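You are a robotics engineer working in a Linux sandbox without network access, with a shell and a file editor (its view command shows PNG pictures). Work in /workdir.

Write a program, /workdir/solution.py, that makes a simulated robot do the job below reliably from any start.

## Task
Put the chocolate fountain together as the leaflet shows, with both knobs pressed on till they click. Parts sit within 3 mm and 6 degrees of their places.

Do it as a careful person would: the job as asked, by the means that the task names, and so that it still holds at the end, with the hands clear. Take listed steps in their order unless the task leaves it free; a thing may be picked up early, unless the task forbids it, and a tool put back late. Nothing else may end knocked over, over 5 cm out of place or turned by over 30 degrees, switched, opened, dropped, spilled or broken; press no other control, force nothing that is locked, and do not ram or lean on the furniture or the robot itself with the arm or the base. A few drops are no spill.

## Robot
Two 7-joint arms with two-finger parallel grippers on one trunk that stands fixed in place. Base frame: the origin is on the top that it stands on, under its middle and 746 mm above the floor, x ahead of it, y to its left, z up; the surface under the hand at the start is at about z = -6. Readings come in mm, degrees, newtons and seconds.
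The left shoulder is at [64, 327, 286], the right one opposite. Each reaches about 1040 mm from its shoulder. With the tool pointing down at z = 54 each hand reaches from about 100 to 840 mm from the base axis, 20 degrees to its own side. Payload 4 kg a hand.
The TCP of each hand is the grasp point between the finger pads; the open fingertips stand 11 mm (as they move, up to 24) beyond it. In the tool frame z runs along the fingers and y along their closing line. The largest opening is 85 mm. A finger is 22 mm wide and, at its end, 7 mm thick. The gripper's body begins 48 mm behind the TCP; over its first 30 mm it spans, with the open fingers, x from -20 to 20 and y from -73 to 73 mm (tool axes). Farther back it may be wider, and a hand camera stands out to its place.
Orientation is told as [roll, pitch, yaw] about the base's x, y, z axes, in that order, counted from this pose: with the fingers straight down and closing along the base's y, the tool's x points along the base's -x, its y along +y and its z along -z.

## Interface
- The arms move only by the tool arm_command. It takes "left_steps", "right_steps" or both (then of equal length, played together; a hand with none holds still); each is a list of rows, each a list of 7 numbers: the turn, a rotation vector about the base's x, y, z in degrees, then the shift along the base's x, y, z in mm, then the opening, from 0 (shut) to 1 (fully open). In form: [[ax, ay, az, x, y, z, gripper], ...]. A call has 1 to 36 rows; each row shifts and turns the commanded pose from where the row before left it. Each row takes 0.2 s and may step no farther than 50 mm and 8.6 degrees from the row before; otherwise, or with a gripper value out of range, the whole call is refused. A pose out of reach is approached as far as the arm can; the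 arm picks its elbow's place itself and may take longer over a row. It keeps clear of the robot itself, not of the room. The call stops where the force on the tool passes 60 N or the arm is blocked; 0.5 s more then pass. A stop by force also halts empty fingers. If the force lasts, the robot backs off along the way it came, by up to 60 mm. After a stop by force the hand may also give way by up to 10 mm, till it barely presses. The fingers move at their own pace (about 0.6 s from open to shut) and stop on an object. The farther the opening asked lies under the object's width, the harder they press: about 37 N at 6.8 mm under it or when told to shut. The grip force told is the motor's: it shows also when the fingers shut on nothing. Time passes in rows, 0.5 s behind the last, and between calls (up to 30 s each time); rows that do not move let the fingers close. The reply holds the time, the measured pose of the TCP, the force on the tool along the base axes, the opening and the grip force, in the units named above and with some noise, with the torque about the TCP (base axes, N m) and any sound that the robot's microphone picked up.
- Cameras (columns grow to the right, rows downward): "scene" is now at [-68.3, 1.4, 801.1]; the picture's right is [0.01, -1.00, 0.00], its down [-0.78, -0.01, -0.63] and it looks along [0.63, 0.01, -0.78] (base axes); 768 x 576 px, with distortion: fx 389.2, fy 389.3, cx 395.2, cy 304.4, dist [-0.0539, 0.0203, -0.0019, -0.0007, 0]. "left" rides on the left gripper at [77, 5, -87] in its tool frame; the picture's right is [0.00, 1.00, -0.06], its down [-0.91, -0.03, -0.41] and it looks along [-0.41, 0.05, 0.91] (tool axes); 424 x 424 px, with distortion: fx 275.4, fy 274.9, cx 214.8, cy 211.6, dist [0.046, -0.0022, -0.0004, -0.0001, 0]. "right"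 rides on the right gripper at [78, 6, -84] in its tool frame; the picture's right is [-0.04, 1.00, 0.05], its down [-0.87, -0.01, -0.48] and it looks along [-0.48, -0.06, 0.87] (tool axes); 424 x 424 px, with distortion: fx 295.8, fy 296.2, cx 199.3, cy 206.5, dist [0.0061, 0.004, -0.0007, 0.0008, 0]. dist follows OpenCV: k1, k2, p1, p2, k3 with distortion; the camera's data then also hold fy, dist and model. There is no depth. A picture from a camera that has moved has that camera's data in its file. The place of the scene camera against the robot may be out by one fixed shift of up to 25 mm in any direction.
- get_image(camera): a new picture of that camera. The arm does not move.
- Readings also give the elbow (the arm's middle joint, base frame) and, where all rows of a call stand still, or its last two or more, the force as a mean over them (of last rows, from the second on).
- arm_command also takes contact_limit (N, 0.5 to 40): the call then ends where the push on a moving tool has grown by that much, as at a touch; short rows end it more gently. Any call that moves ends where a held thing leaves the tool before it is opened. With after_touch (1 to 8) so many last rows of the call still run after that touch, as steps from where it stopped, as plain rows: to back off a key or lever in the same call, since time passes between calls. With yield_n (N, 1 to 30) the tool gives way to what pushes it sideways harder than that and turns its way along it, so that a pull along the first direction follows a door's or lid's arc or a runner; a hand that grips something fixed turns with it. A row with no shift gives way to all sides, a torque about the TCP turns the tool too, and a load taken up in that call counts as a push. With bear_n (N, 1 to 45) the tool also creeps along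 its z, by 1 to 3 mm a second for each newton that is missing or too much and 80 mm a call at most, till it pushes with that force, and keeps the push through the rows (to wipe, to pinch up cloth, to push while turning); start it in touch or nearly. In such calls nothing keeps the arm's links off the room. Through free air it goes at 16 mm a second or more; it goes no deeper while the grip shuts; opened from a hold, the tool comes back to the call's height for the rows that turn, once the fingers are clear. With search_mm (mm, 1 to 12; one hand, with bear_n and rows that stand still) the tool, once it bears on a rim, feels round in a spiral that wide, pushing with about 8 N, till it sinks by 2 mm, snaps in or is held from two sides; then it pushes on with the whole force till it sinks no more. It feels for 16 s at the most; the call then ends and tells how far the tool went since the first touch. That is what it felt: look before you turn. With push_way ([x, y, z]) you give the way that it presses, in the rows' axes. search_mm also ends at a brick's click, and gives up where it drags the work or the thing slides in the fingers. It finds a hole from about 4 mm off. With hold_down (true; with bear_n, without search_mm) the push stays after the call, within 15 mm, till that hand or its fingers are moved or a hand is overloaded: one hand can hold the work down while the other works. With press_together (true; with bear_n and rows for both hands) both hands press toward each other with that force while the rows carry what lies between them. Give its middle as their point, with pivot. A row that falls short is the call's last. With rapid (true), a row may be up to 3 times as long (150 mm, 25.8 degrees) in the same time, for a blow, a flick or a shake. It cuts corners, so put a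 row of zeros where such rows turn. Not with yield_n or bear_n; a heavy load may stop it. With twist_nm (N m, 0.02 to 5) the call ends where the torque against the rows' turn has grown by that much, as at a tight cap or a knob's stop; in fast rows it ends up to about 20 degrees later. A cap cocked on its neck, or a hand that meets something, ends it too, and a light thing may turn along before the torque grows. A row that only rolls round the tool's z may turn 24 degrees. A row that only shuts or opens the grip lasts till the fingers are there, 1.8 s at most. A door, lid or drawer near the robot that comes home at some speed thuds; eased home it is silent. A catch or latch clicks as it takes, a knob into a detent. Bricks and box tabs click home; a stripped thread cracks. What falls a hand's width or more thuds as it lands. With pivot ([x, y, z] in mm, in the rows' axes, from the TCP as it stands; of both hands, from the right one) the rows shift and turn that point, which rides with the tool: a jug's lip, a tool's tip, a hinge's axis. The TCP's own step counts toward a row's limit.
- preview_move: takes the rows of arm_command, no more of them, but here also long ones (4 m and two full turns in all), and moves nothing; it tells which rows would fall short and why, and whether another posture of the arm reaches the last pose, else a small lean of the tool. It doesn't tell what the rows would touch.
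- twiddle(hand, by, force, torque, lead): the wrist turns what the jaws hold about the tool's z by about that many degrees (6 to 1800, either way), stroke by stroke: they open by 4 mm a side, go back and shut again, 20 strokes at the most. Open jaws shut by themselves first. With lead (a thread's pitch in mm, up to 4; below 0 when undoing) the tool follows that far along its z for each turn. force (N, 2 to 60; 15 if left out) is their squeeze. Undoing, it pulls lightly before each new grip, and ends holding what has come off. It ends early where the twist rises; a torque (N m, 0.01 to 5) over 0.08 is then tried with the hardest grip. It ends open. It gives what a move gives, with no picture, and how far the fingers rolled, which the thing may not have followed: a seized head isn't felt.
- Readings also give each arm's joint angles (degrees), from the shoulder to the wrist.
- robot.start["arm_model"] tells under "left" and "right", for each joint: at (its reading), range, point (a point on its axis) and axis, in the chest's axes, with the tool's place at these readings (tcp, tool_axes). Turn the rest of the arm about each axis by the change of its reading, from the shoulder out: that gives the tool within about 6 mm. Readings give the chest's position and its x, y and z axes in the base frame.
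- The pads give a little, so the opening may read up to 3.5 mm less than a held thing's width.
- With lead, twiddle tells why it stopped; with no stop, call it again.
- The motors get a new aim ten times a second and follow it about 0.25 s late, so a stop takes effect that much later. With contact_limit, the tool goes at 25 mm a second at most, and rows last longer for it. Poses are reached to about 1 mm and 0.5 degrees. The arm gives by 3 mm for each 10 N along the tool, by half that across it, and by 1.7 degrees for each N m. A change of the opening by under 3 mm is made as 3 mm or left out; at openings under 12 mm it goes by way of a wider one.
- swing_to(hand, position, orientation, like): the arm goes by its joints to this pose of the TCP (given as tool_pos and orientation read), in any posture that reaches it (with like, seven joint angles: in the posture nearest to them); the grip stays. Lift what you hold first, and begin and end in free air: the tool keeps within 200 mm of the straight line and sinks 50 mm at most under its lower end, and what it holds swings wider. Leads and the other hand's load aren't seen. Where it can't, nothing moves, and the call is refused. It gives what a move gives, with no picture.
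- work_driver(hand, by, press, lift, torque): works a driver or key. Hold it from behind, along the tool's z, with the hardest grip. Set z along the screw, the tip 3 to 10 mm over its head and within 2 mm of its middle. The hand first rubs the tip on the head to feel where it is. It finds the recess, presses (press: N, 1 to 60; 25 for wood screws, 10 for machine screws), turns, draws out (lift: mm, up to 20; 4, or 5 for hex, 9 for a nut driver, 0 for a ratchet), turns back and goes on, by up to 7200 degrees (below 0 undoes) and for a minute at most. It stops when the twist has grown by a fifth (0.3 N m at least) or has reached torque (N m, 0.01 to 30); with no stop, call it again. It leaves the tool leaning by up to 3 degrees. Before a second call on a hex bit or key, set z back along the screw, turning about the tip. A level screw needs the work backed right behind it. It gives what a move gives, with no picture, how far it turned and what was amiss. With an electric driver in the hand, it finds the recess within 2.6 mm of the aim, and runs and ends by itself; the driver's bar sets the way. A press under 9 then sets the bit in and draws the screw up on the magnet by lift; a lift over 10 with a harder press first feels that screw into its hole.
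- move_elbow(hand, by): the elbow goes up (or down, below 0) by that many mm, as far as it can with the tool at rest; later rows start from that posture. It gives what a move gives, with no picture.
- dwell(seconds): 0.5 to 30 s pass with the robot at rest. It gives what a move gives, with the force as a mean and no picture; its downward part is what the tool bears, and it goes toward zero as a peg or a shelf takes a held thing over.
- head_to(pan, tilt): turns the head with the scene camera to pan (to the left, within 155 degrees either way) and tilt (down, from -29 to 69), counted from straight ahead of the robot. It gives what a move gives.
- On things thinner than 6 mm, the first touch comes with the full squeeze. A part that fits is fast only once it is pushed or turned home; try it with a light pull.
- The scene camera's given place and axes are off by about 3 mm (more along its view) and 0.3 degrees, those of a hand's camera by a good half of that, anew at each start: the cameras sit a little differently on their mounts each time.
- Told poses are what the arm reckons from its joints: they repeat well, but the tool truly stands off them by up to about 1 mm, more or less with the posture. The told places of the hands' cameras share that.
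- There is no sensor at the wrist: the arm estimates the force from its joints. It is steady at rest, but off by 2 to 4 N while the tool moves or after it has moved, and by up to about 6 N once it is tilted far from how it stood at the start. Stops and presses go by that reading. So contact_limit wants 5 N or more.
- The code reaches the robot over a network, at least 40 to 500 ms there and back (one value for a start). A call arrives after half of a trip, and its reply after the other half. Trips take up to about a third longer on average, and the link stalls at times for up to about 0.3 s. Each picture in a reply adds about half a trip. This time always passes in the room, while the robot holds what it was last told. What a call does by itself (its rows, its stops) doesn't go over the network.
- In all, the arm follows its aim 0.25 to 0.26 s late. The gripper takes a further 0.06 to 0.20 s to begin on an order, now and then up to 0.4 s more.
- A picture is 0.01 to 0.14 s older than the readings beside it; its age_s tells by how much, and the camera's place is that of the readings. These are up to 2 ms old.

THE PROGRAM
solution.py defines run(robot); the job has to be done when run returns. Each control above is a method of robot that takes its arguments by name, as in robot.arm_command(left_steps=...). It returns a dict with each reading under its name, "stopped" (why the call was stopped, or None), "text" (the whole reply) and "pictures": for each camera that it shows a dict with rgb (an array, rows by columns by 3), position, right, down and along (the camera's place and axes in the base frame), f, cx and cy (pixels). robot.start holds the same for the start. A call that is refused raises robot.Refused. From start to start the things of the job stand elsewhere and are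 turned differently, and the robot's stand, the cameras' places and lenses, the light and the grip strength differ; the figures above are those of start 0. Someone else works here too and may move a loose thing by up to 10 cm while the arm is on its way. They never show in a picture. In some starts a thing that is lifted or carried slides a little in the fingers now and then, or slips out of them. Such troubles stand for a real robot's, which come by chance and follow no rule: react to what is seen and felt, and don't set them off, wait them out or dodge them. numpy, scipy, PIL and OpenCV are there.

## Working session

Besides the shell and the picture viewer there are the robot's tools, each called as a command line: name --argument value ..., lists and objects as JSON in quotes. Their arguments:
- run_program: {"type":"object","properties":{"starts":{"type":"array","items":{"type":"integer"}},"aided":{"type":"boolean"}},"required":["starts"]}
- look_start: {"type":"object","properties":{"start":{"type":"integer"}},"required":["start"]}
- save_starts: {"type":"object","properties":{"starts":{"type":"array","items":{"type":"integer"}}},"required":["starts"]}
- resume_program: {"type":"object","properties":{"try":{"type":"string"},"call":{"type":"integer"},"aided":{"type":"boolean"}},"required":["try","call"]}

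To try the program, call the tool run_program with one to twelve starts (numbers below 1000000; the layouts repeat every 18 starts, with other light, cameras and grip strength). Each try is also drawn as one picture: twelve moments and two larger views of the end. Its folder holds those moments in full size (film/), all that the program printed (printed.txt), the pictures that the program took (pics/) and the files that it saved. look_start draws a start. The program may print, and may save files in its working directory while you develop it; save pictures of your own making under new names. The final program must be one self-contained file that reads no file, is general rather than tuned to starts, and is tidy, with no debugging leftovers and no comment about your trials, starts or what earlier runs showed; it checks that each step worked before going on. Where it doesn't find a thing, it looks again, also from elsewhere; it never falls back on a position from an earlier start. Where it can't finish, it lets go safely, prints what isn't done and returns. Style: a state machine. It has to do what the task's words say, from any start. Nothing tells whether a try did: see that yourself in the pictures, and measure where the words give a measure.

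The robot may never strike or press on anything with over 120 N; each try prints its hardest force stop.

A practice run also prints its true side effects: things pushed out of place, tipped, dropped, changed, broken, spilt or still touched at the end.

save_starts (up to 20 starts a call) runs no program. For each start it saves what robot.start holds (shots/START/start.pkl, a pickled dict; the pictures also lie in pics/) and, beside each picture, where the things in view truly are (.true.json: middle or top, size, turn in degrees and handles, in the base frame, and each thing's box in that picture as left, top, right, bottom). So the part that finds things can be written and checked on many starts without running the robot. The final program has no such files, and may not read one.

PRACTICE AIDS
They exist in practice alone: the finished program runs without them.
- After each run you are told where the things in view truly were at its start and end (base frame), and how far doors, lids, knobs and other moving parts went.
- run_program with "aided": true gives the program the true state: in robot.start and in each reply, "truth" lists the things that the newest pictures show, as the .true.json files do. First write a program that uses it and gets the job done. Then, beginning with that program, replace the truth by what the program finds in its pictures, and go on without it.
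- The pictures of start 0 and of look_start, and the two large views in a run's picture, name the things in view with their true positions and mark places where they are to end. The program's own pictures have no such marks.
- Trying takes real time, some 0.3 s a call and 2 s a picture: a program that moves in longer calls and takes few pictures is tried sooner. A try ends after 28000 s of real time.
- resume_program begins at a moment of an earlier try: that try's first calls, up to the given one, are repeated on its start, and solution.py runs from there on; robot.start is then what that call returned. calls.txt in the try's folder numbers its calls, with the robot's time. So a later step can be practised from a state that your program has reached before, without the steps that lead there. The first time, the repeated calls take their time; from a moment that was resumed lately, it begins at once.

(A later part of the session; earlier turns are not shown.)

View /workdir/pics/a.png

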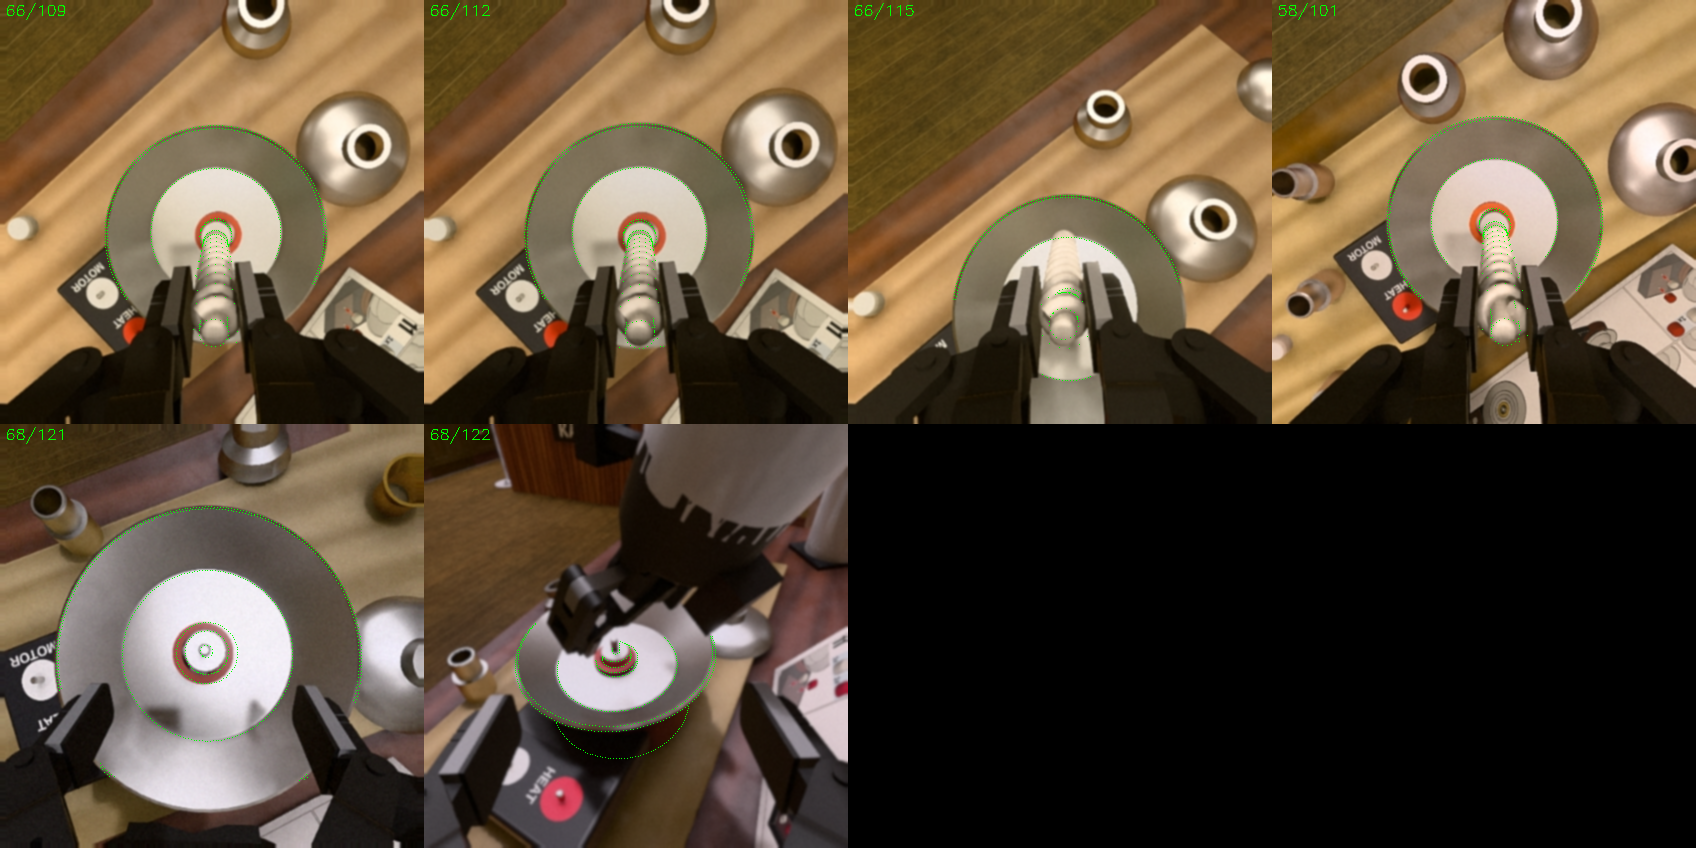

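```bash
cd /workdir; wc -l src/*.py; cat src/a_head.py src/b_geom.py src/c_model.py
```

```text
   14 src/a_head.py
  248 src/b_geom.py
  130 src/c_model.py
  173 src/d_view.py
  100 src/e_find.py
  289 src/e_zbench.py
  270 src/f_arm.py
  163 src/g_plan.py
  498 src/h_job.py
 1885 total
"""Puts the chocolate fountain together, step by step as its leaflet shows.

Lengths are in mm, angles in degrees and forces in N, all in the robot's base frame.
"""
import collections
import functools
import itertools
import re

import cv2
import numpy as np
from scipy.spatial import ConvexHull
from scipy.spatial.transform import Rotation

# ------------------------------------------------------------------ geometry

UP = np.array([0.0, 0.0, 1.0])


def unit(v):
    v = np.asarray(v, float)
    return v / np.maximum(norm(v), 1e-12)[..., None]


def norm(v):
    return np.sqrt(np.einsum("...i,...i", v, v))


def turn(rotvec):
    """Rotation matrix of a rotation vector in degrees."""
    return Rotation.from_rotvec(np.array(rotvec, float), degrees=True).as_matrix()


def rotvec_of(matrix):
    return Rotation.from_matrix(matrix).as_rotvec(degrees=True)


def angle_between(a, b):
    return np.degrees(np.arccos(np.clip(np.sum(unit(a) * unit(b), axis=-1), -1, 1)))


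def turn_onto(a, b):
    """The smallest rotation that takes direction a to direction b."""
    axis = np.cross(a, b)
    if norm(axis) < 1e-9:
        axis = np.cross(a, [0.6, 0.8, 0.0])
    return turn(unit(axis) * angle_between(a, b))


def heading(degrees):
    return np.array([np.cos(np.radians(degrees)), np.sin(np.radians(degrees)), 0.0])


def bearing(v):
    return float(np.degrees(np.arctan2(v[1], v[0])))


class Pose:
    """A rigid placement: rotation R, then shift p."""

    def __init__(self, p=(0, 0, 0), R=None):
        self.p = np.array(p, float)
        self.R = np.eye(3) if R is None else R

    def __matmul__(self, other):
        return Pose(self.R @ other.p + self.p, self.R @ other.R)

    def __call__(self, points):
        return np.asarray(points, float) @ self.R.T + self.p

    def local(self, points):
        return (np.asarray(points, float) - self.p) @ self.R

    def inverse(self):
        return Pose(-self.p @ self.R, self.R.T)

    def moved(self, shift):
        return Pose(self.p + shift, self.R)

    def turned(self, R, about):
        return Pose(R @ (self.p - about) + about, R @ self.R)

    @property
    def axis(self):
        return self.R[:, 2]


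class Revolved:
    """A solid of revolution about z, from its counter-clockwise (radius, height) profile."""

    def __init__(self, profile, scale=1.0):
        self.a = np.array(profile, float) * scale
        self.along = np.roll(self.a, -1, axis=0) - self.a
        self.length = norm(self.along)
        self.normal = self.along[:, ::-1] * [1, -1] / self.length[:, None]
        self.real = self.a[:, 0] + self.along[:, 0] / 2 > 0
        self.sharp = np.sum(self.normal * np.roll(self.normal, 1, axis=0), axis=1) < 0.88
        self.radius, self.height = self.a.max(axis=0)
        self.middle = UP * (self.height + self.a[:, 1].min()) / 2
        self.reach = norm(self.a - [0, self.middle[2]]).max()
        self.can_lie = self.height > 0.96 * self.radius

    def filled(self):
        """The solid with its hollows filled."""
        corners = np.concatenate([self.a, [(0, self.a[:, 1].min()), (0, self.height)]])
        return Revolved(corners[ConvexHull(corners).vertices])

    def distance(self, points):
        """Signed distance of the points from the solid."""
        q = np.stack([norm(points[:, :2]), points[:, 2]], axis=1)[:, None] - self.a[self.real]
        along = self.along[self.real]
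        t = np.clip(np.sum(q * along, axis=2) / self.length[self.real] ** 2, 0, 1)
        nearest = norm(q - t[..., None] * along).min(axis=1)
        spans = (q[..., 1] >= 0) != (q[..., 1] >= along[:, 1])
        outward = (q[..., 1] * along[:, 0] - q[..., 0] * along[:, 1]) * along[:, 1] > 0
        return np.where(np.sum(spans & outward, axis=1) % 2, -nearest, nearest)

    def hides(self, points, eye):
        """Which of the points the solid hides from the eye."""
        ray = unit(eye - points)
        a, along, (nr, nz) = self.a[self.real], self.along[self.real], self.normal[self.real].T
        k = nr * a[:, 0] + nz * (a[:, 1] - points[:, 2:])
        m = nz * ray[:, 2:]
        qa = nr ** 2 * np.sum(ray[:, :2] ** 2, axis=1)[:, None] - m ** 2
        qb = nr ** 2 * np.sum(ray[:, :2] * points[:, :2], axis=1)[:, None] + k * m
        qc = nr ** 2 * np.sum(points[:, :2] ** 2, axis=1)[:, None] - k ** 2
        disc = qb ** 2 - qa * qc
        hidden = np.zeros(len(points), bool)
        for root in (np.sqrt(np.abs(disc)), -np.sqrt(np.abs(disc))):
            t = (root - qb) / np.where(np.abs(qa) < 1e-9, 1e-9, qa)
            hit = points[:, None] + t[..., None] * ray[:, None]
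            r, z = norm(hit[..., :2]) - a[:, 0], hit[..., 2] - a[:, 1]
            share = (r * along[:, 0] + z * along[:, 1]) / self.length[self.real] ** 2
            on_face = (np.abs(r * nr + z * nz) < 1e-2) & (share > 0) & (share < 1)
            hidden |= np.any((disc > -1e-6) & (t > 0.3) & (t < norm(eye - points)[:, None]) & on_face, axis=1)
        return hidden

    def outline(self, eye, spacing):
        """Points and tangents of the rims and silhouettes that show from the eye."""
        rims = np.flatnonzero(self.a[:, 0] > 0)
        counts = np.maximum(10, 2 * np.pi * self.a[rims, 0] / spacing).astype(int)
        index = np.repeat(rims, counts)
        phi = np.concatenate([np.arange(n) * 2 * np.pi / n for n in counts])
        c, s, (r, z) = np.cos(phi), np.sin(phi), self.a[index].T
        sight = np.stack([eye[0] * c + eye[1] * s - r, eye[2] - z], axis=1)
        faces = [np.sum(sight * self.normal[i], axis=1) > 0 for i in (index, index - 1)]
        keep = (faces[0] != faces[1]) | (self.sharp[index] & faces[0])
        points = [np.stack([r * c, r * s, z], axis=1)[keep]]
        tangents = [np.stack([-s, c, 0 * c], axis=1)[keep]]

        walls = np.flatnonzero(self.real & (self.normal[:, 0] > 0.05) & (self.length > spacing))
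        if len(walls):
            counts = (self.length[walls] / spacing).astype(int)
            index = np.repeat(walls, counts)
            share = np.concatenate([(np.arange(n) + 0.5) / n for n in counts])
            r, z = (self.a[index] + share[:, None] * self.along[index]).T
            nr, nz = self.normal[index].T
            cosine = (nr * r + nz * (z - eye[2])) / (nr * max(norm(eye[:2]), 1e-6))
            keep = np.abs(cosine) < 1
            for side in (1, -1):
                phi = np.arctan2(eye[1], eye[0]) + side * np.arccos(np.clip(cosine, -1, 1))
                c, s = np.cos(phi), np.sin(phi)
                points.append(np.stack([r * c, r * s, z], axis=1)[keep])
                tangents.append(np.stack([-nz * c, -nz * s, nr], axis=1)[keep])
        points, tangents = np.concatenate(points), np.concatenate(tangents)
        seen = ~self.hides(points, eye)
        return points[seen], tangents[seen]

    @functools.lru_cache(maxsize=None)
    def skin(self, spacing):
        """Points spread over the outward faces."""
        rings = [self.a[i] + self.along[i] * t
                 for i in np.flatnonzero(self.real & (self.normal[:, 0] > -0.05))
                 for t in np.arange(0, 1, min(1.0, spacing / self.length[i]))]
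        return np.array([[r * np.cos(phi), r * np.sin(phi), z] for r, z in rings
                         for phi in np.linspace(0, 2 * np.pi, int(2 * np.pi * r / spacing) + 1, endpoint=False)])


class Block:
    """A box between two corners."""

    def __init__(self, low, high, scale=1.0):
        self.low, self.high = np.minimum(low, high) * scale, np.maximum(low, high) * scale
        self.middle = (self.low + self.high) / 2
        self.reach = norm(self.high - self.middle)

    def distance(self, points):
        beyond = np.abs(points - self.middle) - (self.high - self.middle)
        return norm(np.maximum(beyond, 0)) + np.minimum(beyond.max(axis=-1), 0)

    def hides(self, points, eye):
        ray = eye - points + 1e-9
        first, second = (self.low - points) / ray, (self.high - points) / ray
        enter, leave = np.minimum(first, second).max(axis=1), np.maximum(first, second).min(axis=1)
        return (enter < leave) & (leave > 0.004) & (enter < 1)

    def outline(self, eye, spacing):
        corners = np.array(list(itertools.product(*zip(self.low, self.high))))
        edges = [pair for pair in itertools.combinations(corners, 2) if np.sum(pair[0] != pair[1]) == 1]
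        points, tangents = Wire(edges).outline(eye, spacing)
        seen = ~self.hides(points, eye)
        return points[seen], tangents[seen]


class Wire:
    """Edges given as polylines."""

    def __init__(self, lines, scale=1.0):
        lines = [np.array(line, float) * scale for line in lines]
        self.start = np.concatenate([line[:-1] for line in lines])
        self.step = np.concatenate([np.diff(line, axis=0) for line in lines])
        self.middle = self.start.mean(axis=0)
        self.reach = norm(self.start - self.middle).max()

    def outline(self, eye, spacing):
        ends = np.cumsum(norm(self.step))
        at = np.arange(spacing / 2, ends[-1], spacing)
        i = np.searchsorted(ends, at)
        tangents = unit(self.step[i])
        return self.start[i] + self.step[i] - tangents * (ends[i] - at)[:, None], tangents


class Body:
    """A shape at a pose."""

    def __init__(self, shape, pose):
        self.shape, self.pose = shape, pose

    @property
    def middle(self):
        return self.pose(self.shape.middle)

    def distance(self, points, cap=40.0):
        """Signed distances of the points, exact below the cap."""
        result = np.maximum(norm(points - self.middle) - self.shape.reach, cap)
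        near = result <= cap
        if near.any():
            result[near] = self.shape.distance(self.pose.local(points[near]))
        return result

    def hides(self, points, eye):
        ray, offset = unit(points - eye), self.middle - eye
        hidden = offset @ offset - (ray @ offset) ** 2 < self.shape.reach ** 2
        if hidden.any():
            hidden[hidden] = self.shape.hides(self.pose.local(points[hidden]), self.pose.local(eye))
        return hidden


def as_balls(points, radius=0.0):
    return np.concatenate([points, np.full(points.shape[:-1] + (1,), radius)], axis=-1)


def gaps(balls, bodies):
    """For each set of balls, its least distance from the bodies."""
    flat = balls.reshape(-1, 4)
    least = np.full(len(flat), 60.0)
    for body in bodies:
        least = np.minimum(least, body.distance(flat[:, :3], flat[:, 3] + 40) - flat[:, 3])
    return least.reshape(balls.shape[:-1]).min(axis=-1)


# ------------------------------------------------------------------- shapes
# Shapes at full size; their common scale is measured at every start. The fountain's frame has its
# origin under the bowl's middle, with y toward the knob panel.

SCALES = (0.9, 0.93, 0.96, 0.99, 1.02)
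BOWL = [(0, 0), (83.2, 0), (77.6, 51.8), (68, 52), (68, 56.5), (103.1, 85.5), (99.9, 88.2), (66.1, 59.8),
        (15.5, 59.8), (15.5, 75), (4, 75), (4, 91), (0, 91)]
PANEL = ((-65, 50, 0), (65, 180, 40))
DISCS = [(-29.7, 140, 40.2), (29.7, 140, 40.2)]
DISC_RADIUS = 17.7
SHAFT = [(0, 0), (2.6, 0), (2.6, 10.3), (0, 10.3)]
BOARD = ((-130, -410, -14), (170, 430, 0))


def circle(centre, radius):
    return [np.add(centre, radius * heading(a)) for a in range(0, 361, 10)]


def tier_profile(radius, knee):
    return [(radius - 2, 0), (radius, 0), knee, (23, 23.4), (23, 38), (15.7, 38), (15.7, 20), (21, 20),
            (knee[0] - 2, knee[1] - 2)]


class Auger(Revolved):
    """Its envelope is what may be touched; hub, shaft and coil are what is seen."""

    ENVELOPE = [(0, 0), (10.3, 0), (10.3, 153), (5.2, 153), (5.2, 158), (0, 158)]
    CORE = [(0, 0), (10.3, 0), (10.3, 18.5), (5.1, 18.5), (5.1, 158), (0, 158)]
    COIL_SPAN, COIL_RADIUS, PITCH, WIRE = (25, 153), 7.5, 14.5, 2.9

    def __init__(self, scale):
        super().__init__(self.ENVELOPE, scale)
        self.core = Revolved(self.CORE, scale)
        z = np.arange(*self.COIL_SPAN, self.PITCH / 16)
        phi = 2 * np.pi * z / self.PITCH
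        self.coil = np.stack([self.COIL_RADIUS * np.cos(phi), self.COIL_RADIUS * np.sin(phi), z], axis=1) * scale
        self.wire = self.WIRE * scale

    def outline(self, eye, spacing):
        points, tangents = self.core.outline(eye, spacing)
        stride = max(1, int(round(spacing / 2.5)))
        coil, way = self.coil[::stride], unit(np.gradient(self.coil, axis=0))[::stride]
        side = self.wire * unit(np.cross(way, eye - coil))
        points, tangents = np.concatenate([points, coil + side, coil - side]), np.concatenate([tangents, way, way])
        offset = self.coil - points[:, None]
        ahead = np.einsum("ijk,ik->ij", offset, unit(eye - points))
        behind_coil = (ahead > self.wire) & (np.sum(offset ** 2, axis=2) - ahead ** 2 < 0.9 * self.wire ** 2)
        seen = ~behind_coil.any(axis=1) & ~self.core.hides(points, eye)
        return points[seen], tangents[seen]


def part_shapes(scale):
    knob = [(0, 0), (13.4, 0), (13.4, 16), (13, 17.1), (12.1, 17.8), (0, 17.9)]
    profiles = {
        "large tier": tier_profile(68, (54.9, 13)),
        "medium tier": tier_profile(54, (44.2, 14)),
        "small tier": tier_profile(40, (34.5, 15)),
        "tube": [(17, 0), (20.5, 0), (20.5, 36), (15.2, 36), (15.2, 62), (11.7, 62), (11.7, 11), (17, 11)],
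        "crown": [(16.3, 0), (20.2, 0), (20.2, 15), (27, 26.5), (23.7, 26.6), (16.3, 15)],
        "seal ring": [(16, 0), (23, 0), (23, 6.5), (16, 6.5)],
        "heat knob": knob,
        "motor knob": knob,
    }
    return {**{kind: Revolved(profile, scale) for kind, profile in profiles.items()}, "auger": Auger(scale)}


# Bounds on a part's colour against the board's: logarithms of red over green, and of green over blue.
TINTS = {"seal ring": ((0.18, -1), (9, 9)), "heat knob": ((0.18, -1), (9, 9)),
         "motor knob": ((-9, -9), (0.02, -0.04)), "crown": ((-9, 0.15), (0.4, 9))}
STEEL_TINT = ((-9, -9), (0.18, 0.4))


def least_mark(kind, expected=False):
    """How well the pictures must bear a part out; less is asked where it is expected."""
    if expected:
        return 0.22 if kind == "auger" else 0.27
    return {"auger": 0.27, "seal ring": 0.3, "heat knob": 0.38, "tube": 0.38, "large tier": 0.48,
            "medium tier": 0.44}.get(kind, 0.42)


# The leaflet's stand, from the middle of its foot plate, with x the way it faces.
LEAFLET_EDGES = [[(-58.5, -217, 273), (-58.5, 217, 273)],
                 [(30, -218, 2), (-100, -218, 2), (-100, 218, 2), (30, 218, 2)]]


def leaflet_bodies(pose, scale):
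    sheet = pose @ Pose(np.array([99, 0, 0]) * scale, turn([0, -30, 0]))
    return [Body(Block((-4, -222, 0), (3, 222, 319), scale), sheet),
            Body(Block((-110, -150, 0), (0, 150, 270), scale), sheet),
            Body(Block((-100, -218, 0), (99, 218, 3), scale), pose)]


def tip_reach(width):
    """How far the fingertips stand beyond the TCP at an opening."""
    return np.sqrt(57.5 ** 2 - (width / 2 - 5.5) ** 2) - 33


def finger_blocks(width, grow=0.0):
    """Pads, finger backs and knuckles in the tool frame."""
    y, z = width / 2, tip_reach(width)
    spans = [((-11, y, z - 38), (11, y + 7, z)), ((-11, y + 5, z - 44), (11, y + 14, z - 6)),
             ((-19, y + 3, z - 60), (19, y + 33, z - 38))]
    return [Block((np.array(low) - grow) * [1, side, 1], (np.array(high) + grow) * [1, side, 1])
            for low, high in spans for side in (1, -1)]


def fill_with_balls(block, radius):
    """Rows of x, y, z and radius for balls that fill a block."""
    radius = min(radius, (block.high - block.low).min() / 2)
    spans = [np.linspace(low + radius, high - radius, int(np.ceil((high - low - 2 * radius) / (1.6 * radius) - 1e-6)) + 1)
             for low, high in zip(block.low, block.high)]
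    return [(*centre, radius) for centre in itertools.product(*spans)]


@functools.lru_cache(maxsize=None)
def hand_balls(width):
    """The gripper with its cameras and the wrist as balls in the tool frame."""
    fixed = [Block((-20, -35, -95), (20, 35, -48)), Block((-19, -72, -92), (19, 72, -52)),
             Block((-56, -20, -122), (-30, 20, -75)), Block((62, -22, -120), (104, 22, -76)),
             Block((36, -14, -128), (70, 14, -100)), Block((34, -47, -163), (90, 47, -135))]
    balls = [ball for block in finger_blocks(width) + fixed for ball in fill_with_balls(block, 13)]
    balls += [(0, 0, z, 42) for z in (-120, -150)] + [(0, 0, z, 47) for z in range(-190, -320, -40)]
    return np.array(balls)


def tool_axes(azimuth, tilt):
    """The tool leaning from straight down toward an azimuth, with its camera on the upper side."""
    return turn(UP * azimuth) @ turn([0, -tilt, 0]) @ np.diag([1.0, -1.0, -1.0])
```

```bash
cd /workdir; cat src/h_job.py
```

```text
# ------------------------------------------------------------------- the job

PATIENCE = 10
NUDGES = [np.zeros(3), np.zeros(3), *(1.4 * heading(a) for a in (0, 180, 90, 270))]
PRESSES = (14, 19, 24, 29, 34, 39, 45, 45)


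class Job:
    """The state machine: each state is a method that returns the next one."""

    def __init__(self, robot):
        self.link = Link(robot)
        self.arms = [Arm(self.link, name) for name in ("left", "right")]
        self.bench = Bench()
        self.rng = np.random.default_rng(0)
        self.todo = list(STEPS)
        self.arm, self.watchers = self.arms[0], []
        self.part = self.plan = self.target = self.place = None
        self.unseen = [Body(Block((200, -900, -50), (1200, 900, 290)), Pose())]
        self.scene_view = self.last_seen = self.trouble = None
        self.shift, self.grip_width, self.snags = np.zeros(3), 0.0, []
        self.setbacks = self.searches = self.carries = self.blocks = 0

    def run(self):
        state = self.overview
        while state:
            try:
                state = state()
            except (Setback, ValueError) as setback:
                self.trouble, self.setbacks = setback, self.setbacks + 1
                state = [self.recover, self.let_go, self.report][np.clip(self.setbacks - PATIENCE - 3, 0, 2)]

    # --- helpers

    @property
    def step(self):
        return self.todo[0]

    @property
    def seat(self):
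        _, seat, rims, top = self.step
        top, *rims = (np.array([top, *rims]) - seat[2]) * self.bench.scale
        return Target(Pose(self.bench.at(seat)), top + HOVER, rims)

    @property
    def clicked(self):
        return bool(self.link.sounds) and self.link.sounds[-1] != "pop"

    @property
    def width(self):
        return self.plan.pick.width

    def sits(self, part):
        offset = part.middle - self.seat.pose(part.shape.middle)
        return norm(offset) < 3 and angle_between(part.pose.axis, UP) < 5

    def lift(self, part):
        """How far a part must go straight up to be free."""
        offset = part.pose.p - self.seat.pose.p
        return max(LIFT, self.seat.rise - offset[2]) if norm(offset[:2]) < 25 else LIFT

    def other(self, arm):
        return self.arms[arm is self.arms[0]]

    def obstacles(self, arm):
        other = self.other(arm)
        known = self.bench.things() + self.bench.ground() if self.bench.fountain else []
        return [MAST, *other.bodies(other.joints), *self.unseen, *known]

    def scene(self, arm, part):
        """What the hand must keep away from at a part, and what its fingers may come close to."""
        bench, other = self.bench, self.other(arm)
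        loose = [body for body in bench.loose() if body is not part]
        return ([MAST, *other.bodies(other.rest), *self.snags, *bench.leaflet, *loose],
                bench.ground() + bench.base() + bench.tower())

    def targets(self, part, direct=True):
        """Where a part may go: its seat, else a free spot on the board, standing or lying, to be taken anew there."""
        bench, shape = self.bench, part.shape
        if direct:
            yield self.seat
        spots = bench.on_board(grid((-60, 101), (-340, 361), 20))
        room = gaps(as_balls(spots + 20 * UP, shape.radius + 15)[:, None], bench.things(part) + self.snags)
        spots = spots[peaks((room + self.rng.uniform(0, 15, len(room))) * (room > 0), spots, 4, 80)]
        for spot in spots:
            yield Target(Pose(spot), LIFT, [])
        for spot, yaw in itertools.product(spots, range(0, 360, 90)) if shape.can_lie else ():
            yield Target(centred(shape, spot + UP * shape.radius, turn(UP * yaw) @ turn([0, 90, 0])).pose, LIFT, [])

    def travel(self, arm, goal):
        if not arm.travel(goal, self.obstacles(arm)):
            raise Setback(f"there is no clear way for the {arm.name} arm")

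    def park(self, arm):
        """Takes an arm to its rest; if there is no way, the other one first."""
        if not arm.resting and not arm.travel(arm.rest, self.obstacles(arm)):
            self.travel(self.other(arm), self.other(arm).rest)
            self.travel(arm, arm.rest)

    def picture(self, name):
        picture = self.link.call("get_image", camera=name)["pictures"][name]
        blockers = [body for arm in self.arms
                    for body in (arm.hand_bodies(arm.pose) if arm.name == name else arm.bodies(arm.joints))]
        return View(picture, name, self.bench.mounts, blockers)

    def aim_camera(self, arm, points, earlier, distances, tilts, extra=()):
        """Brings the arm's camera to where it adds most to earlier views of the points; tells whether it could."""
        obstacles, hiders = [*self.obstacles(arm), *extra], [*self.bench.things(), *extra]
        free = (posture for posture in vantages(arm, points, earlier, distances, tilts, hiders, self.rng)
                if gaps(arm.balls(posture[None]), obstacles)[0] > 18)
        return any(arm.travel(posture, obstacles, ROOMS[:1]) for posture in itertools.islice(free, 4))

    def look_at(self, arm, points, views, distances):
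        """A list with one new view of the points by the arm's camera; empty if the arm can get none."""
        self.arm = arm
        earlier = [(view.shows(points, self.bench.things()), unit(view.camera.p - points)) for view in views]
        return [self.picture(arm.name)] if self.aim_camera(arm, points, earlier, distances, (-15, 65)) else []

    def look_at_fountain(self, part):
        """Views by the working and the watching hand, each laid on the fountain so that its camera's errors cancel."""
        views = [self.picture(arm.name) for arm in (self.arm, *self.watchers)]
        if self.bench.follow_base(views, [part]):
            raise Setback("the fountain's base has been moved")
        views[0].shift = self.shift
        for view, spread in zip(views, [(0.5, 0.5, 0.3), (1.5, 1.5, 1)]):
            self.bench.register(view, self.seat.pose.p, [part], spread)
        self.shift = views[0].shift
        log("shifts", *[view.shift for view in views], angle_between(views[0].camera.p - part.middle, views[-1].camera.p - part.middle), quiet=True)
        return views

    def look_at_part(self):
        """Measures the chosen part anew from where the hand is; gives the pose in which to grip it."""
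        bench, part, pick = self.bench, self.part, self.plan.pick
        view, others = self.picture(self.arm.name), bench.things(part)
        body = bench.measure([view], part, others, shift=2, tilt=3, reaches=(6, 4.5, 3, 1.5, 1.5))
        log("look", bench.mark(part.kind, body, [view], others, True), body.middle - part.middle, angle_between(body.pose.axis, part.pose.axis))
        if not bench.confirms(part.kind, body, [view], others):
            part.pose = None
            raise Setback(f"the {part.kind} is not where it was")
        part.pose = body.pose
        return Pose(part.pose.p, turn_onto(pick.pose.axis, part.pose.axis) @ pick.pose.R) @ self.plan.grip

    def tool_over_target(self, height):
        """The tool's pose that holds the part squarely at a height over its target."""
        held, target = self.arm.held.pose, self.target.pose
        foot = target.p - self.shift + NUDGES[self.blocks] + UP * height
        return Pose(foot, turn_onto(held.axis, target.axis) @ held.R) @ self.arm.load.pose.inverse()

    def height_over_target(self):
        return (self.arm.held.pose.p + self.shift - self.target.pose.p)[2]

    def engaged(self):
        """Whether the part is so far down that it may be let go."""
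        return self.height_over_target() < min(self.target.rims, default=30) - 3.5

    # --- states

    def overview(self):
        """Clears the head camera's view, and finds the fountain's base and the leaflet roughly."""
        bench = self.bench
        for arm in self.arms:
            if arm.pose.p[2] < 365:
                arm.glide(arm.pose.moved(UP * (370 - arm.pose.p[2])))
        for arm in self.arms:
            self.park(arm)
        bench.mounts["scene"] = Pose()
        for pan, tilt in np.roll([(0, 52), (-15, 48), (15, 48), (0, 40)], -self.setbacks, axis=0).tolist():
            self.link.call("head_to", pan=pan, tilt=tilt)
            view = self.picture("scene")
            found = find_fountain([view], grid((300, 850), (-350, 350), 5, 8), range(-90, 90, 3))
            leaflet = found and find_leaflet(view, found[0], found[0].p[2] - 14)
            if leaflet:
                bench.fountain, bench.board, bench.scale = found[0], *found
                bench.leaflet, self.scene_view = leaflet, view
                self.unseen = [Body(Block((-220, -500, -50), (270, 520, 170)), bench.fountain)]
                return self.survey
        raise Setback("the fountain's base and its leaflet are not in sight")

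    def survey(self):
        """Looks at the base and the board with both hands, measures them, and finds the parts."""
        bench, scene = self.bench, self.scene_view
        base = bench.at([*circle((0, 0, 90), 95)[::3], *DISCS, (0, 0, 92)]) + UP
        board = bench.at(grid((-200, 250), (-440, 470), 40, 15))
        close, wide = [], []
        for arm in self.arms:
            own = []
            for distances in ((300, 340), (230, 280), (230, 280)):
                own += self.look_at(arm, base, own, distances)
            close += own
            half = board[arm.side * bench.fountain.local(board)[:, 1] > -40]
            for _ in range(4):
                wide += self.look_at(arm, half, close + wide, (310, 420))
            self.park(arm)
        rough, yaw = bench.fountain, round(bearing(bench.fountain.R[:, 0]))
        places = np.concatenate([grid((-40, 40), (-40, 40), 3, z) + rough.p * [1, 1, 0] for z in (-8, 0, 8, 16, 24)])
        found = find_fountain(close[::2], places, range(yaw - 8, yaw + 9))
        if not found:
            raise Setback("the hands' cameras do not show the fountain's base")
        bench.fountain, bench.board, bench.scale = found[0], *found
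        bench.mounts["scene"] = Pose((bench.fountain.p - rough.p) @ scene.told.R)
        views = [scene, *close, *wide]
        bench.calibrate(views, (9, 6, 4.5, 3, 2.25, 1.5))
        bench.leaflet = find_leaflet(scene, bench.fountain, bench.at(BOARD[0])[2]) or bench.leaflet
        bench.learn_tints(views)
        bench.parts = [Part(kind, shape) for kind, shape in part_shapes(bench.scale).items()
                       for step in STEPS if step.kind == kind]
        bench.take_stock(views, bench.at(grid((-240, 280), (-500, 520), 3.5)))
        bench.calibrate(views, (2.25, 1.5, 1.5))
        self.unseen, self.searches = [], 1
        return self.choose

    def choose(self):
        """Counts a step as done once its part sits; else picks the part, the hand and the grip for it."""
        if not self.todo:
            return self.finish
        if self.clicked and "knob" in self.step.kind:
            return self.advance
        bench = self.bench
        ready = [part for part in bench.loose() if part.kind == self.step.kind]
        if any(map(self.sits, ready)):
            self.part = next(filter(self.sits, ready))
            return self.press if "knob" in self.step.kind else self.advance
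        if self.setbacks >= PATIENCE:
            return self.finish
        if bench.lost() and self.searches < (2 if ready else 5):
            return self.search
        if not ready:
            self.trouble = f"the {self.step.kind} is nowhere to be seen"
            return self.finish
        for target in self.targets(ready[0]):
            plans = [plan_move(arm, part, self.lift(part), target, bench.scale, self.scene(arm, part))
                     for arm in self.arms for part in ready]
            self.plan = min(filter(None, plans), key=lambda plan: plan.cost, default=None)
            if self.plan:
                self.arm, self.part, self.last_seen = self.plan.arm, self.plan.part, self.plan.part.middle
                return self.reach
        self.snags, self.last_seen, ready[0].pose = [], ready[0].middle, None
        raise Setback(f"there is no way to take the {self.step.kind}")

    def search(self):
        """Looks again for the lost parts: first where one was last, then all round."""
        bench, seat = self.bench, self.seat
        tallest = max(2 * part.shape.reach if part.kind == "auger" else 70 for part in bench.lost())
        self.unseen = [Body(Block((-300, -600, -50), (350, 620, tallest)), bench.board)]
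        if self.searches == 0 and self.last_seen is not None:
            arms, looks = [self.arm], 3
            points, places = (self.last_seen + grid((-150, 151), (-150, 151), step) for step in (25, 3))
        else:
            arms, looks = self.arms, 5
            points, places = (bench.on_board(grid((-330, 350), (-600, 620), step)) for step in (45, 3.5))
        self.searches += 1
        points[:, 2] = bench.floor(points) + 15
        views = []
        for arm in arms:
            self.park(self.other(arm))
            if norm((points - seat.pose.p)[:, :2]).min() < 40:
                for _ in range(2):
                    views += self.look_at(arm, np.array(circle(seat.pose.p + 20 * UP, 35)), views, (220, 280))
            for _ in range(looks):
                views += self.look_at(arm, points, views, (280, 380))
            self.park(arm)
        bench.follow_base(views, [])
        bench.take_stock([self.picture("scene"), *views], places, self.seat, self.step.kind)
        self.unseen = []
        return self.choose

    def reach(self):
        """Brings the open hand before the part."""
        self.park(self.other(self.arm))
        self.travel(self.arm, self.plan.pick.postures[0])
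        return self.grasp

    def grasp(self):
        """Closes in on the part, looking at it on the way, grips it and lifts it."""
        arm, part, width = self.arm, self.part, self.width
        tool = self.look_at_part()
        arm.set_opening(width + SLACK)
        for distance in (35, 0):
            if not arm.glide(tool.moved(-distance * tool.axis), 20, touch=7):
                self.snags += [Body(pad, arm.pose.moved(3 * tool.axis)) for pad in finger_blocks(arm.width)[:2]]
                part.pose = None
                raise Setback(f"the hand met something on its way to the {part.kind}")
            tool = self.look_at_part()
        if part.kind == "seal ring":
            arm.glide(tool.moved(-(1 + 0.5 * min(self.setbacks, 3)) * part.pose.axis), 10)
            arm.set_opening(width - RING_SQUEEZE, 8)
            arm.least_width = 0.0
        else:
            arm.glide(tool, 10)
            arm.set_opening(width - SQUEEZE)
            arm.least_width = width - 0.8 * SQUEEZE
        log("grasp", width, arm.width, arm.reading("finger_force"))
        lifted, pose, part.pose = tool.moved(UP * self.lift(part)), part.pose, None
        if not arm.least_width < arm.width < width + 3:
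            raise Setback(f"the fingers have not closed on the {part.kind}")
        arm.load = Body(part.shape, (tool if part.kind == "seal ring" else arm.pose).inverse() @ pose)
        self.searches, self.carries, self.snags, self.grip_width = 0, 0, [], arm.width
        self.link.sounds.clear()
        arm.glide(lifted, 25, touch=15)
        return self.carry

    def carry(self):
        """Takes the part over its seat, or over a free spot if it cannot be seated with this grip."""
        arm, part = self.arm, self.part
        self.park(self.other(arm))
        self.carries, self.blocks, self.shift, self.watchers = self.carries + 1, 0, np.zeros(3), []
        direct = self.carries <= 3 and self.setbacks < PATIENCE and arm.width > self.grip_width - 2
        for self.target in self.targets(part, direct):
            self.place = nearest_passage(arm, passages(arm, self.target.pose, arm.load.pose.inverse(),
                                                       lambda _: self.target.rise * UP, backward, self.width,
                                                       self.scene(arm, part)))
            if self.place:
                log("carry", self.target.pose.p, self.place.cost)
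                self.travel(arm, self.place.postures[0])
                return self.watch if self.target.rims else self.align
        raise Setback(f"there is no way to set the {part.kind} down")

    def watch(self):
        """Brings the idle hand to where it sees the held part and its target from another side."""
        arm, idle, shape, (pose, rise, _) = self.arm, self.other(self.arm), self.part.shape, self.target
        skin = shape.skin(12)
        points = np.concatenate([arm.held.pose(skin), pose(skin)])
        work = [body for joints in self.place.postures[[0, 2, 3]] for body in arm.bodies(joints)]
        self.unseen = [Body(shape.filled, pose.moved(UP * height)) for height in np.linspace(0, rise, 5)]
        own = [(True, unit((arm.pose @ arm.camera).p - arm.held.middle))] * 2
        self.watchers = [idle] * self.aim_camera(idle, points, own, (220, 290), (15, 88), work)
        self.unseen = []
        return self.align

    def align(self):
        """Measures how the part sits in the fingers, and where it is against the fountain."""
        arm, kind = self.arm, self.part.kind
        views = self.look_at_fountain(arm.held)
        tool = arm.pose.moved(self.shift)
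        expected = Body(self.part.shape, tool @ arm.load.pose)
        if kind == "seal ring":
            seen = self.bench.locate_held_ring(views[0], expected, tool, arm.width)
            if not seen:
                arm.load = None
        else:
            seen = abs(arm.width - self.grip_width) < 2 and self.bench.locate_held(kind, views, expected, tool)
        if seen:
            arm.load.pose = tool.inverse() @ seen.pose
        elif self.target.rims or not arm.load:
            raise Setback(f"the {kind} does not show between the pads")
        return self.lower

    def lower(self):
        """Lowers the part to just above the next rim, or gently past it, or onto its seat."""
        arm, height, ring = self.arm, self.height_over_target(), self.part.kind == "seal ring"
        rim = max((rim for rim in self.target.rims if rim < height + 1), default=None)
        if rim is None:
            stages, then = [(3, 12), (1.5 if ring else -8, 4)], self.release
        elif height > rim + 9:
            stages, then = [(rim + 5, 25)], self.align
        elif ring and arm.opening < self.width - RING_SQUEEZE / 2:
            stages, then = [(rim + 1, 8)], self.ease
        else:
            stages, then = [(rim - 4, 5)], self.lower
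        for goal, speed in [(height, 15), *stages]:
            if not arm.glide(self.tool_over_target(goal), speed, touch=6):
                log("touch", self.height_over_target(), goal, arm.reading("contact_force"))
                return self.release if self.engaged() else self.feel if "knob" in self.part.kind else self.retry
        return then

    def feel(self):
        """Feels with the knob's hole for the shaft that it has come down on."""
        self.arm.rows([np.zeros(6)] * 5, bear_n=8, search_mm=4, push_way=[0, 0, -1])
        self.arm.aim = self.arm.pose
        log("feel", self.height_over_target())
        return self.release if self.engaged() else self.retry

    def ease(self):
        """Lets the ring spring back far enough to pass over the boss."""
        self.arm.set_opening(self.width - RING_SQUEEZE / 2 + 0.5)
        return self.lower

    def retry(self):
        """Lifts a part that has caught on something, to aim it anew."""
        if self.blocks + 1 == len(NUDGES):
            raise Setback(f"the {self.part.kind} does not go down")
        self.blocks += 1
        self.arm.glide(self.arm.aim.moved(7 * UP), 15)
        return self.align

    def release(self):
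        """Opens the fingers, with the ring's at an even height, and draws the hand back."""
        arm, part = self.arm, self.part
        log("release", self.height_over_target(), arm.reading("contact_force"))
        part.pose, self.last_seen, arm.load = arm.held.pose, arm.held.middle, None
        if part.kind == "seal ring":
            widths = np.linspace(arm.opening, OPEN, 7)
            arm.rows([np.r_[0, 0, 0, -change * arm.aim.axis] for change in np.diff(tip_reach(widths))], widths[1:])
        else:
            arm.set_opening(self.width + SLACK, 1 if self.target.rims else 9)
        arm.glide(arm.aim.moved(backward(arm.aim)), 50)
        arm.set_opening(OPEN)
        if not self.target.rims:
            raise Setback(f"the {part.kind} had to be set aside")
        return self.verify

    def verify(self):
        """Sees whether the part has come to rest on its seat."""
        part = self.part
        released, part.pose = Body(part.shape, part.pose), None
        self.bench.locate_over(part, self.look_at_fountain(released), self.seat)
        if not (part.pose and self.sits(part)):
            part.pose = None
            raise Setback(f"the {part.kind} does not sit in its place")
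        return self.choose

    def press(self):
        """Presses the knob with the shut fingertips, harder and harder till it clicks."""
        knob = self.part
        tips = Pose(UP * (knob.shape.height + tip_reach(0)), tool_axes(0, 0))
        for arm in (self.arm, self.other(self.arm)):
            way = nearest_passage(arm, passages(arm, self.seat.pose, tips, backward, backward, 0, self.scene(arm, knob)))
            if way:
                break
        else:
            raise Setback(f"there is no way to press the {knob.kind}")
        self.arm, (above, _, touching, _) = arm, way.path
        self.park(self.other(arm))
        arm.set_opening(0)
        self.travel(arm, way.postures[0])
        if arm.glide(touching.moved(5 * UP), 25, touch=7) and not arm.glide(touching.moved(-5 * UP), 5, touch=6):
            for force in PRESSES:
                if not self.clicked:
                    arm.rows([np.zeros(6)] * 7, bear_n=force)
                    log("press", force, arm.pose.p - touching.p, arm.reading("contact_force"))
        arm.glide(above, 50)
        arm.glide(Pose(arm.aim.p + above.p - arm.pose.p, above.R), 50)
        arm.set_opening(OPEN)
        if not self.clicked:
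            knob.pose = None
            raise Setback(f"the {knob.kind} has not clicked")
        return self.advance

    def advance(self):
        """Goes on to the leaflet's next step."""
        self.part.pose, self.part.seated = self.part.pose or self.seat.pose, True
        self.todo.pop(0)
        self.link.sounds.clear()
        self.setbacks, self.searches, self.last_seen = 0, 0, None
        for arm in self.arms:
            arm.shunned.clear()
        return self.choose

    def recover(self):
        """Gets the hand clear after a setback, and goes on from what is known."""
        arm = self.arm
        for either in self.arms:
            either.shunned.append(either.goal)
        if self.bench.parts:
            self.unseen = []
        if arm.load:
            if norm((arm.held.pose.p - self.seat.pose.p)[:2]) < 25:
                rise = self.seat.rise - (arm.held.pose.p - self.seat.pose.p)[2]
                if rise > 2 and not arm.glide(arm.aim.moved(rise * UP), 25, touch=15):
                    return self.release
            return self.carry
        if arm.loss is not None:
            self.last_seen, arm.loss = arm.loss, None
        if self.plan and arm.opening < self.width:
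            arm.set_opening(self.width + SLACK)
        hand = hand_balls(round(OPEN))
        poses = [arm.aim.moved(shift) for shift in (0, backward(arm.aim))]
        here, back = gaps(np.array([np.c_[pose(hand[:, :3]), hand[:, 3]] for pose in poses]), self.obstacles(arm))
        if back > min(here, 10):
            arm.glide(poses[1], 25, touch=15)
        arm.set_opening(OPEN)
        return self.choose if self.bench.parts else self.overview if self.setbacks < 4 else self.finish

    def let_go(self):
        """Gives up: sets what the hand still holds down right where it is."""
        arm = self.arm
        if arm.load:
            arm.load = None
            arm.glide(arm.aim.moved(UP * (self.bench.on_board(BOARD[0])[2] - arm.aim.p[2])), 20, touch=7)
            arm.set_opening(self.width + SLACK, 9)
            arm.glide(arm.aim.moved(backward(arm.aim)), 25, touch=15)
        return self.finish

    def finish(self):
        """Takes both hands away from the work."""
        for arm in self.arms:
            self.park(arm)
        return self.report

    def report(self):
        if self.todo:
            print(f"Not done: {', '.join(step.kind for step in self.todo)} ({self.trouble}).")
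        else:
            print("The fountain is put together, and both knobs have clicked.")


def run(robot):
    Job(robot).run()
```

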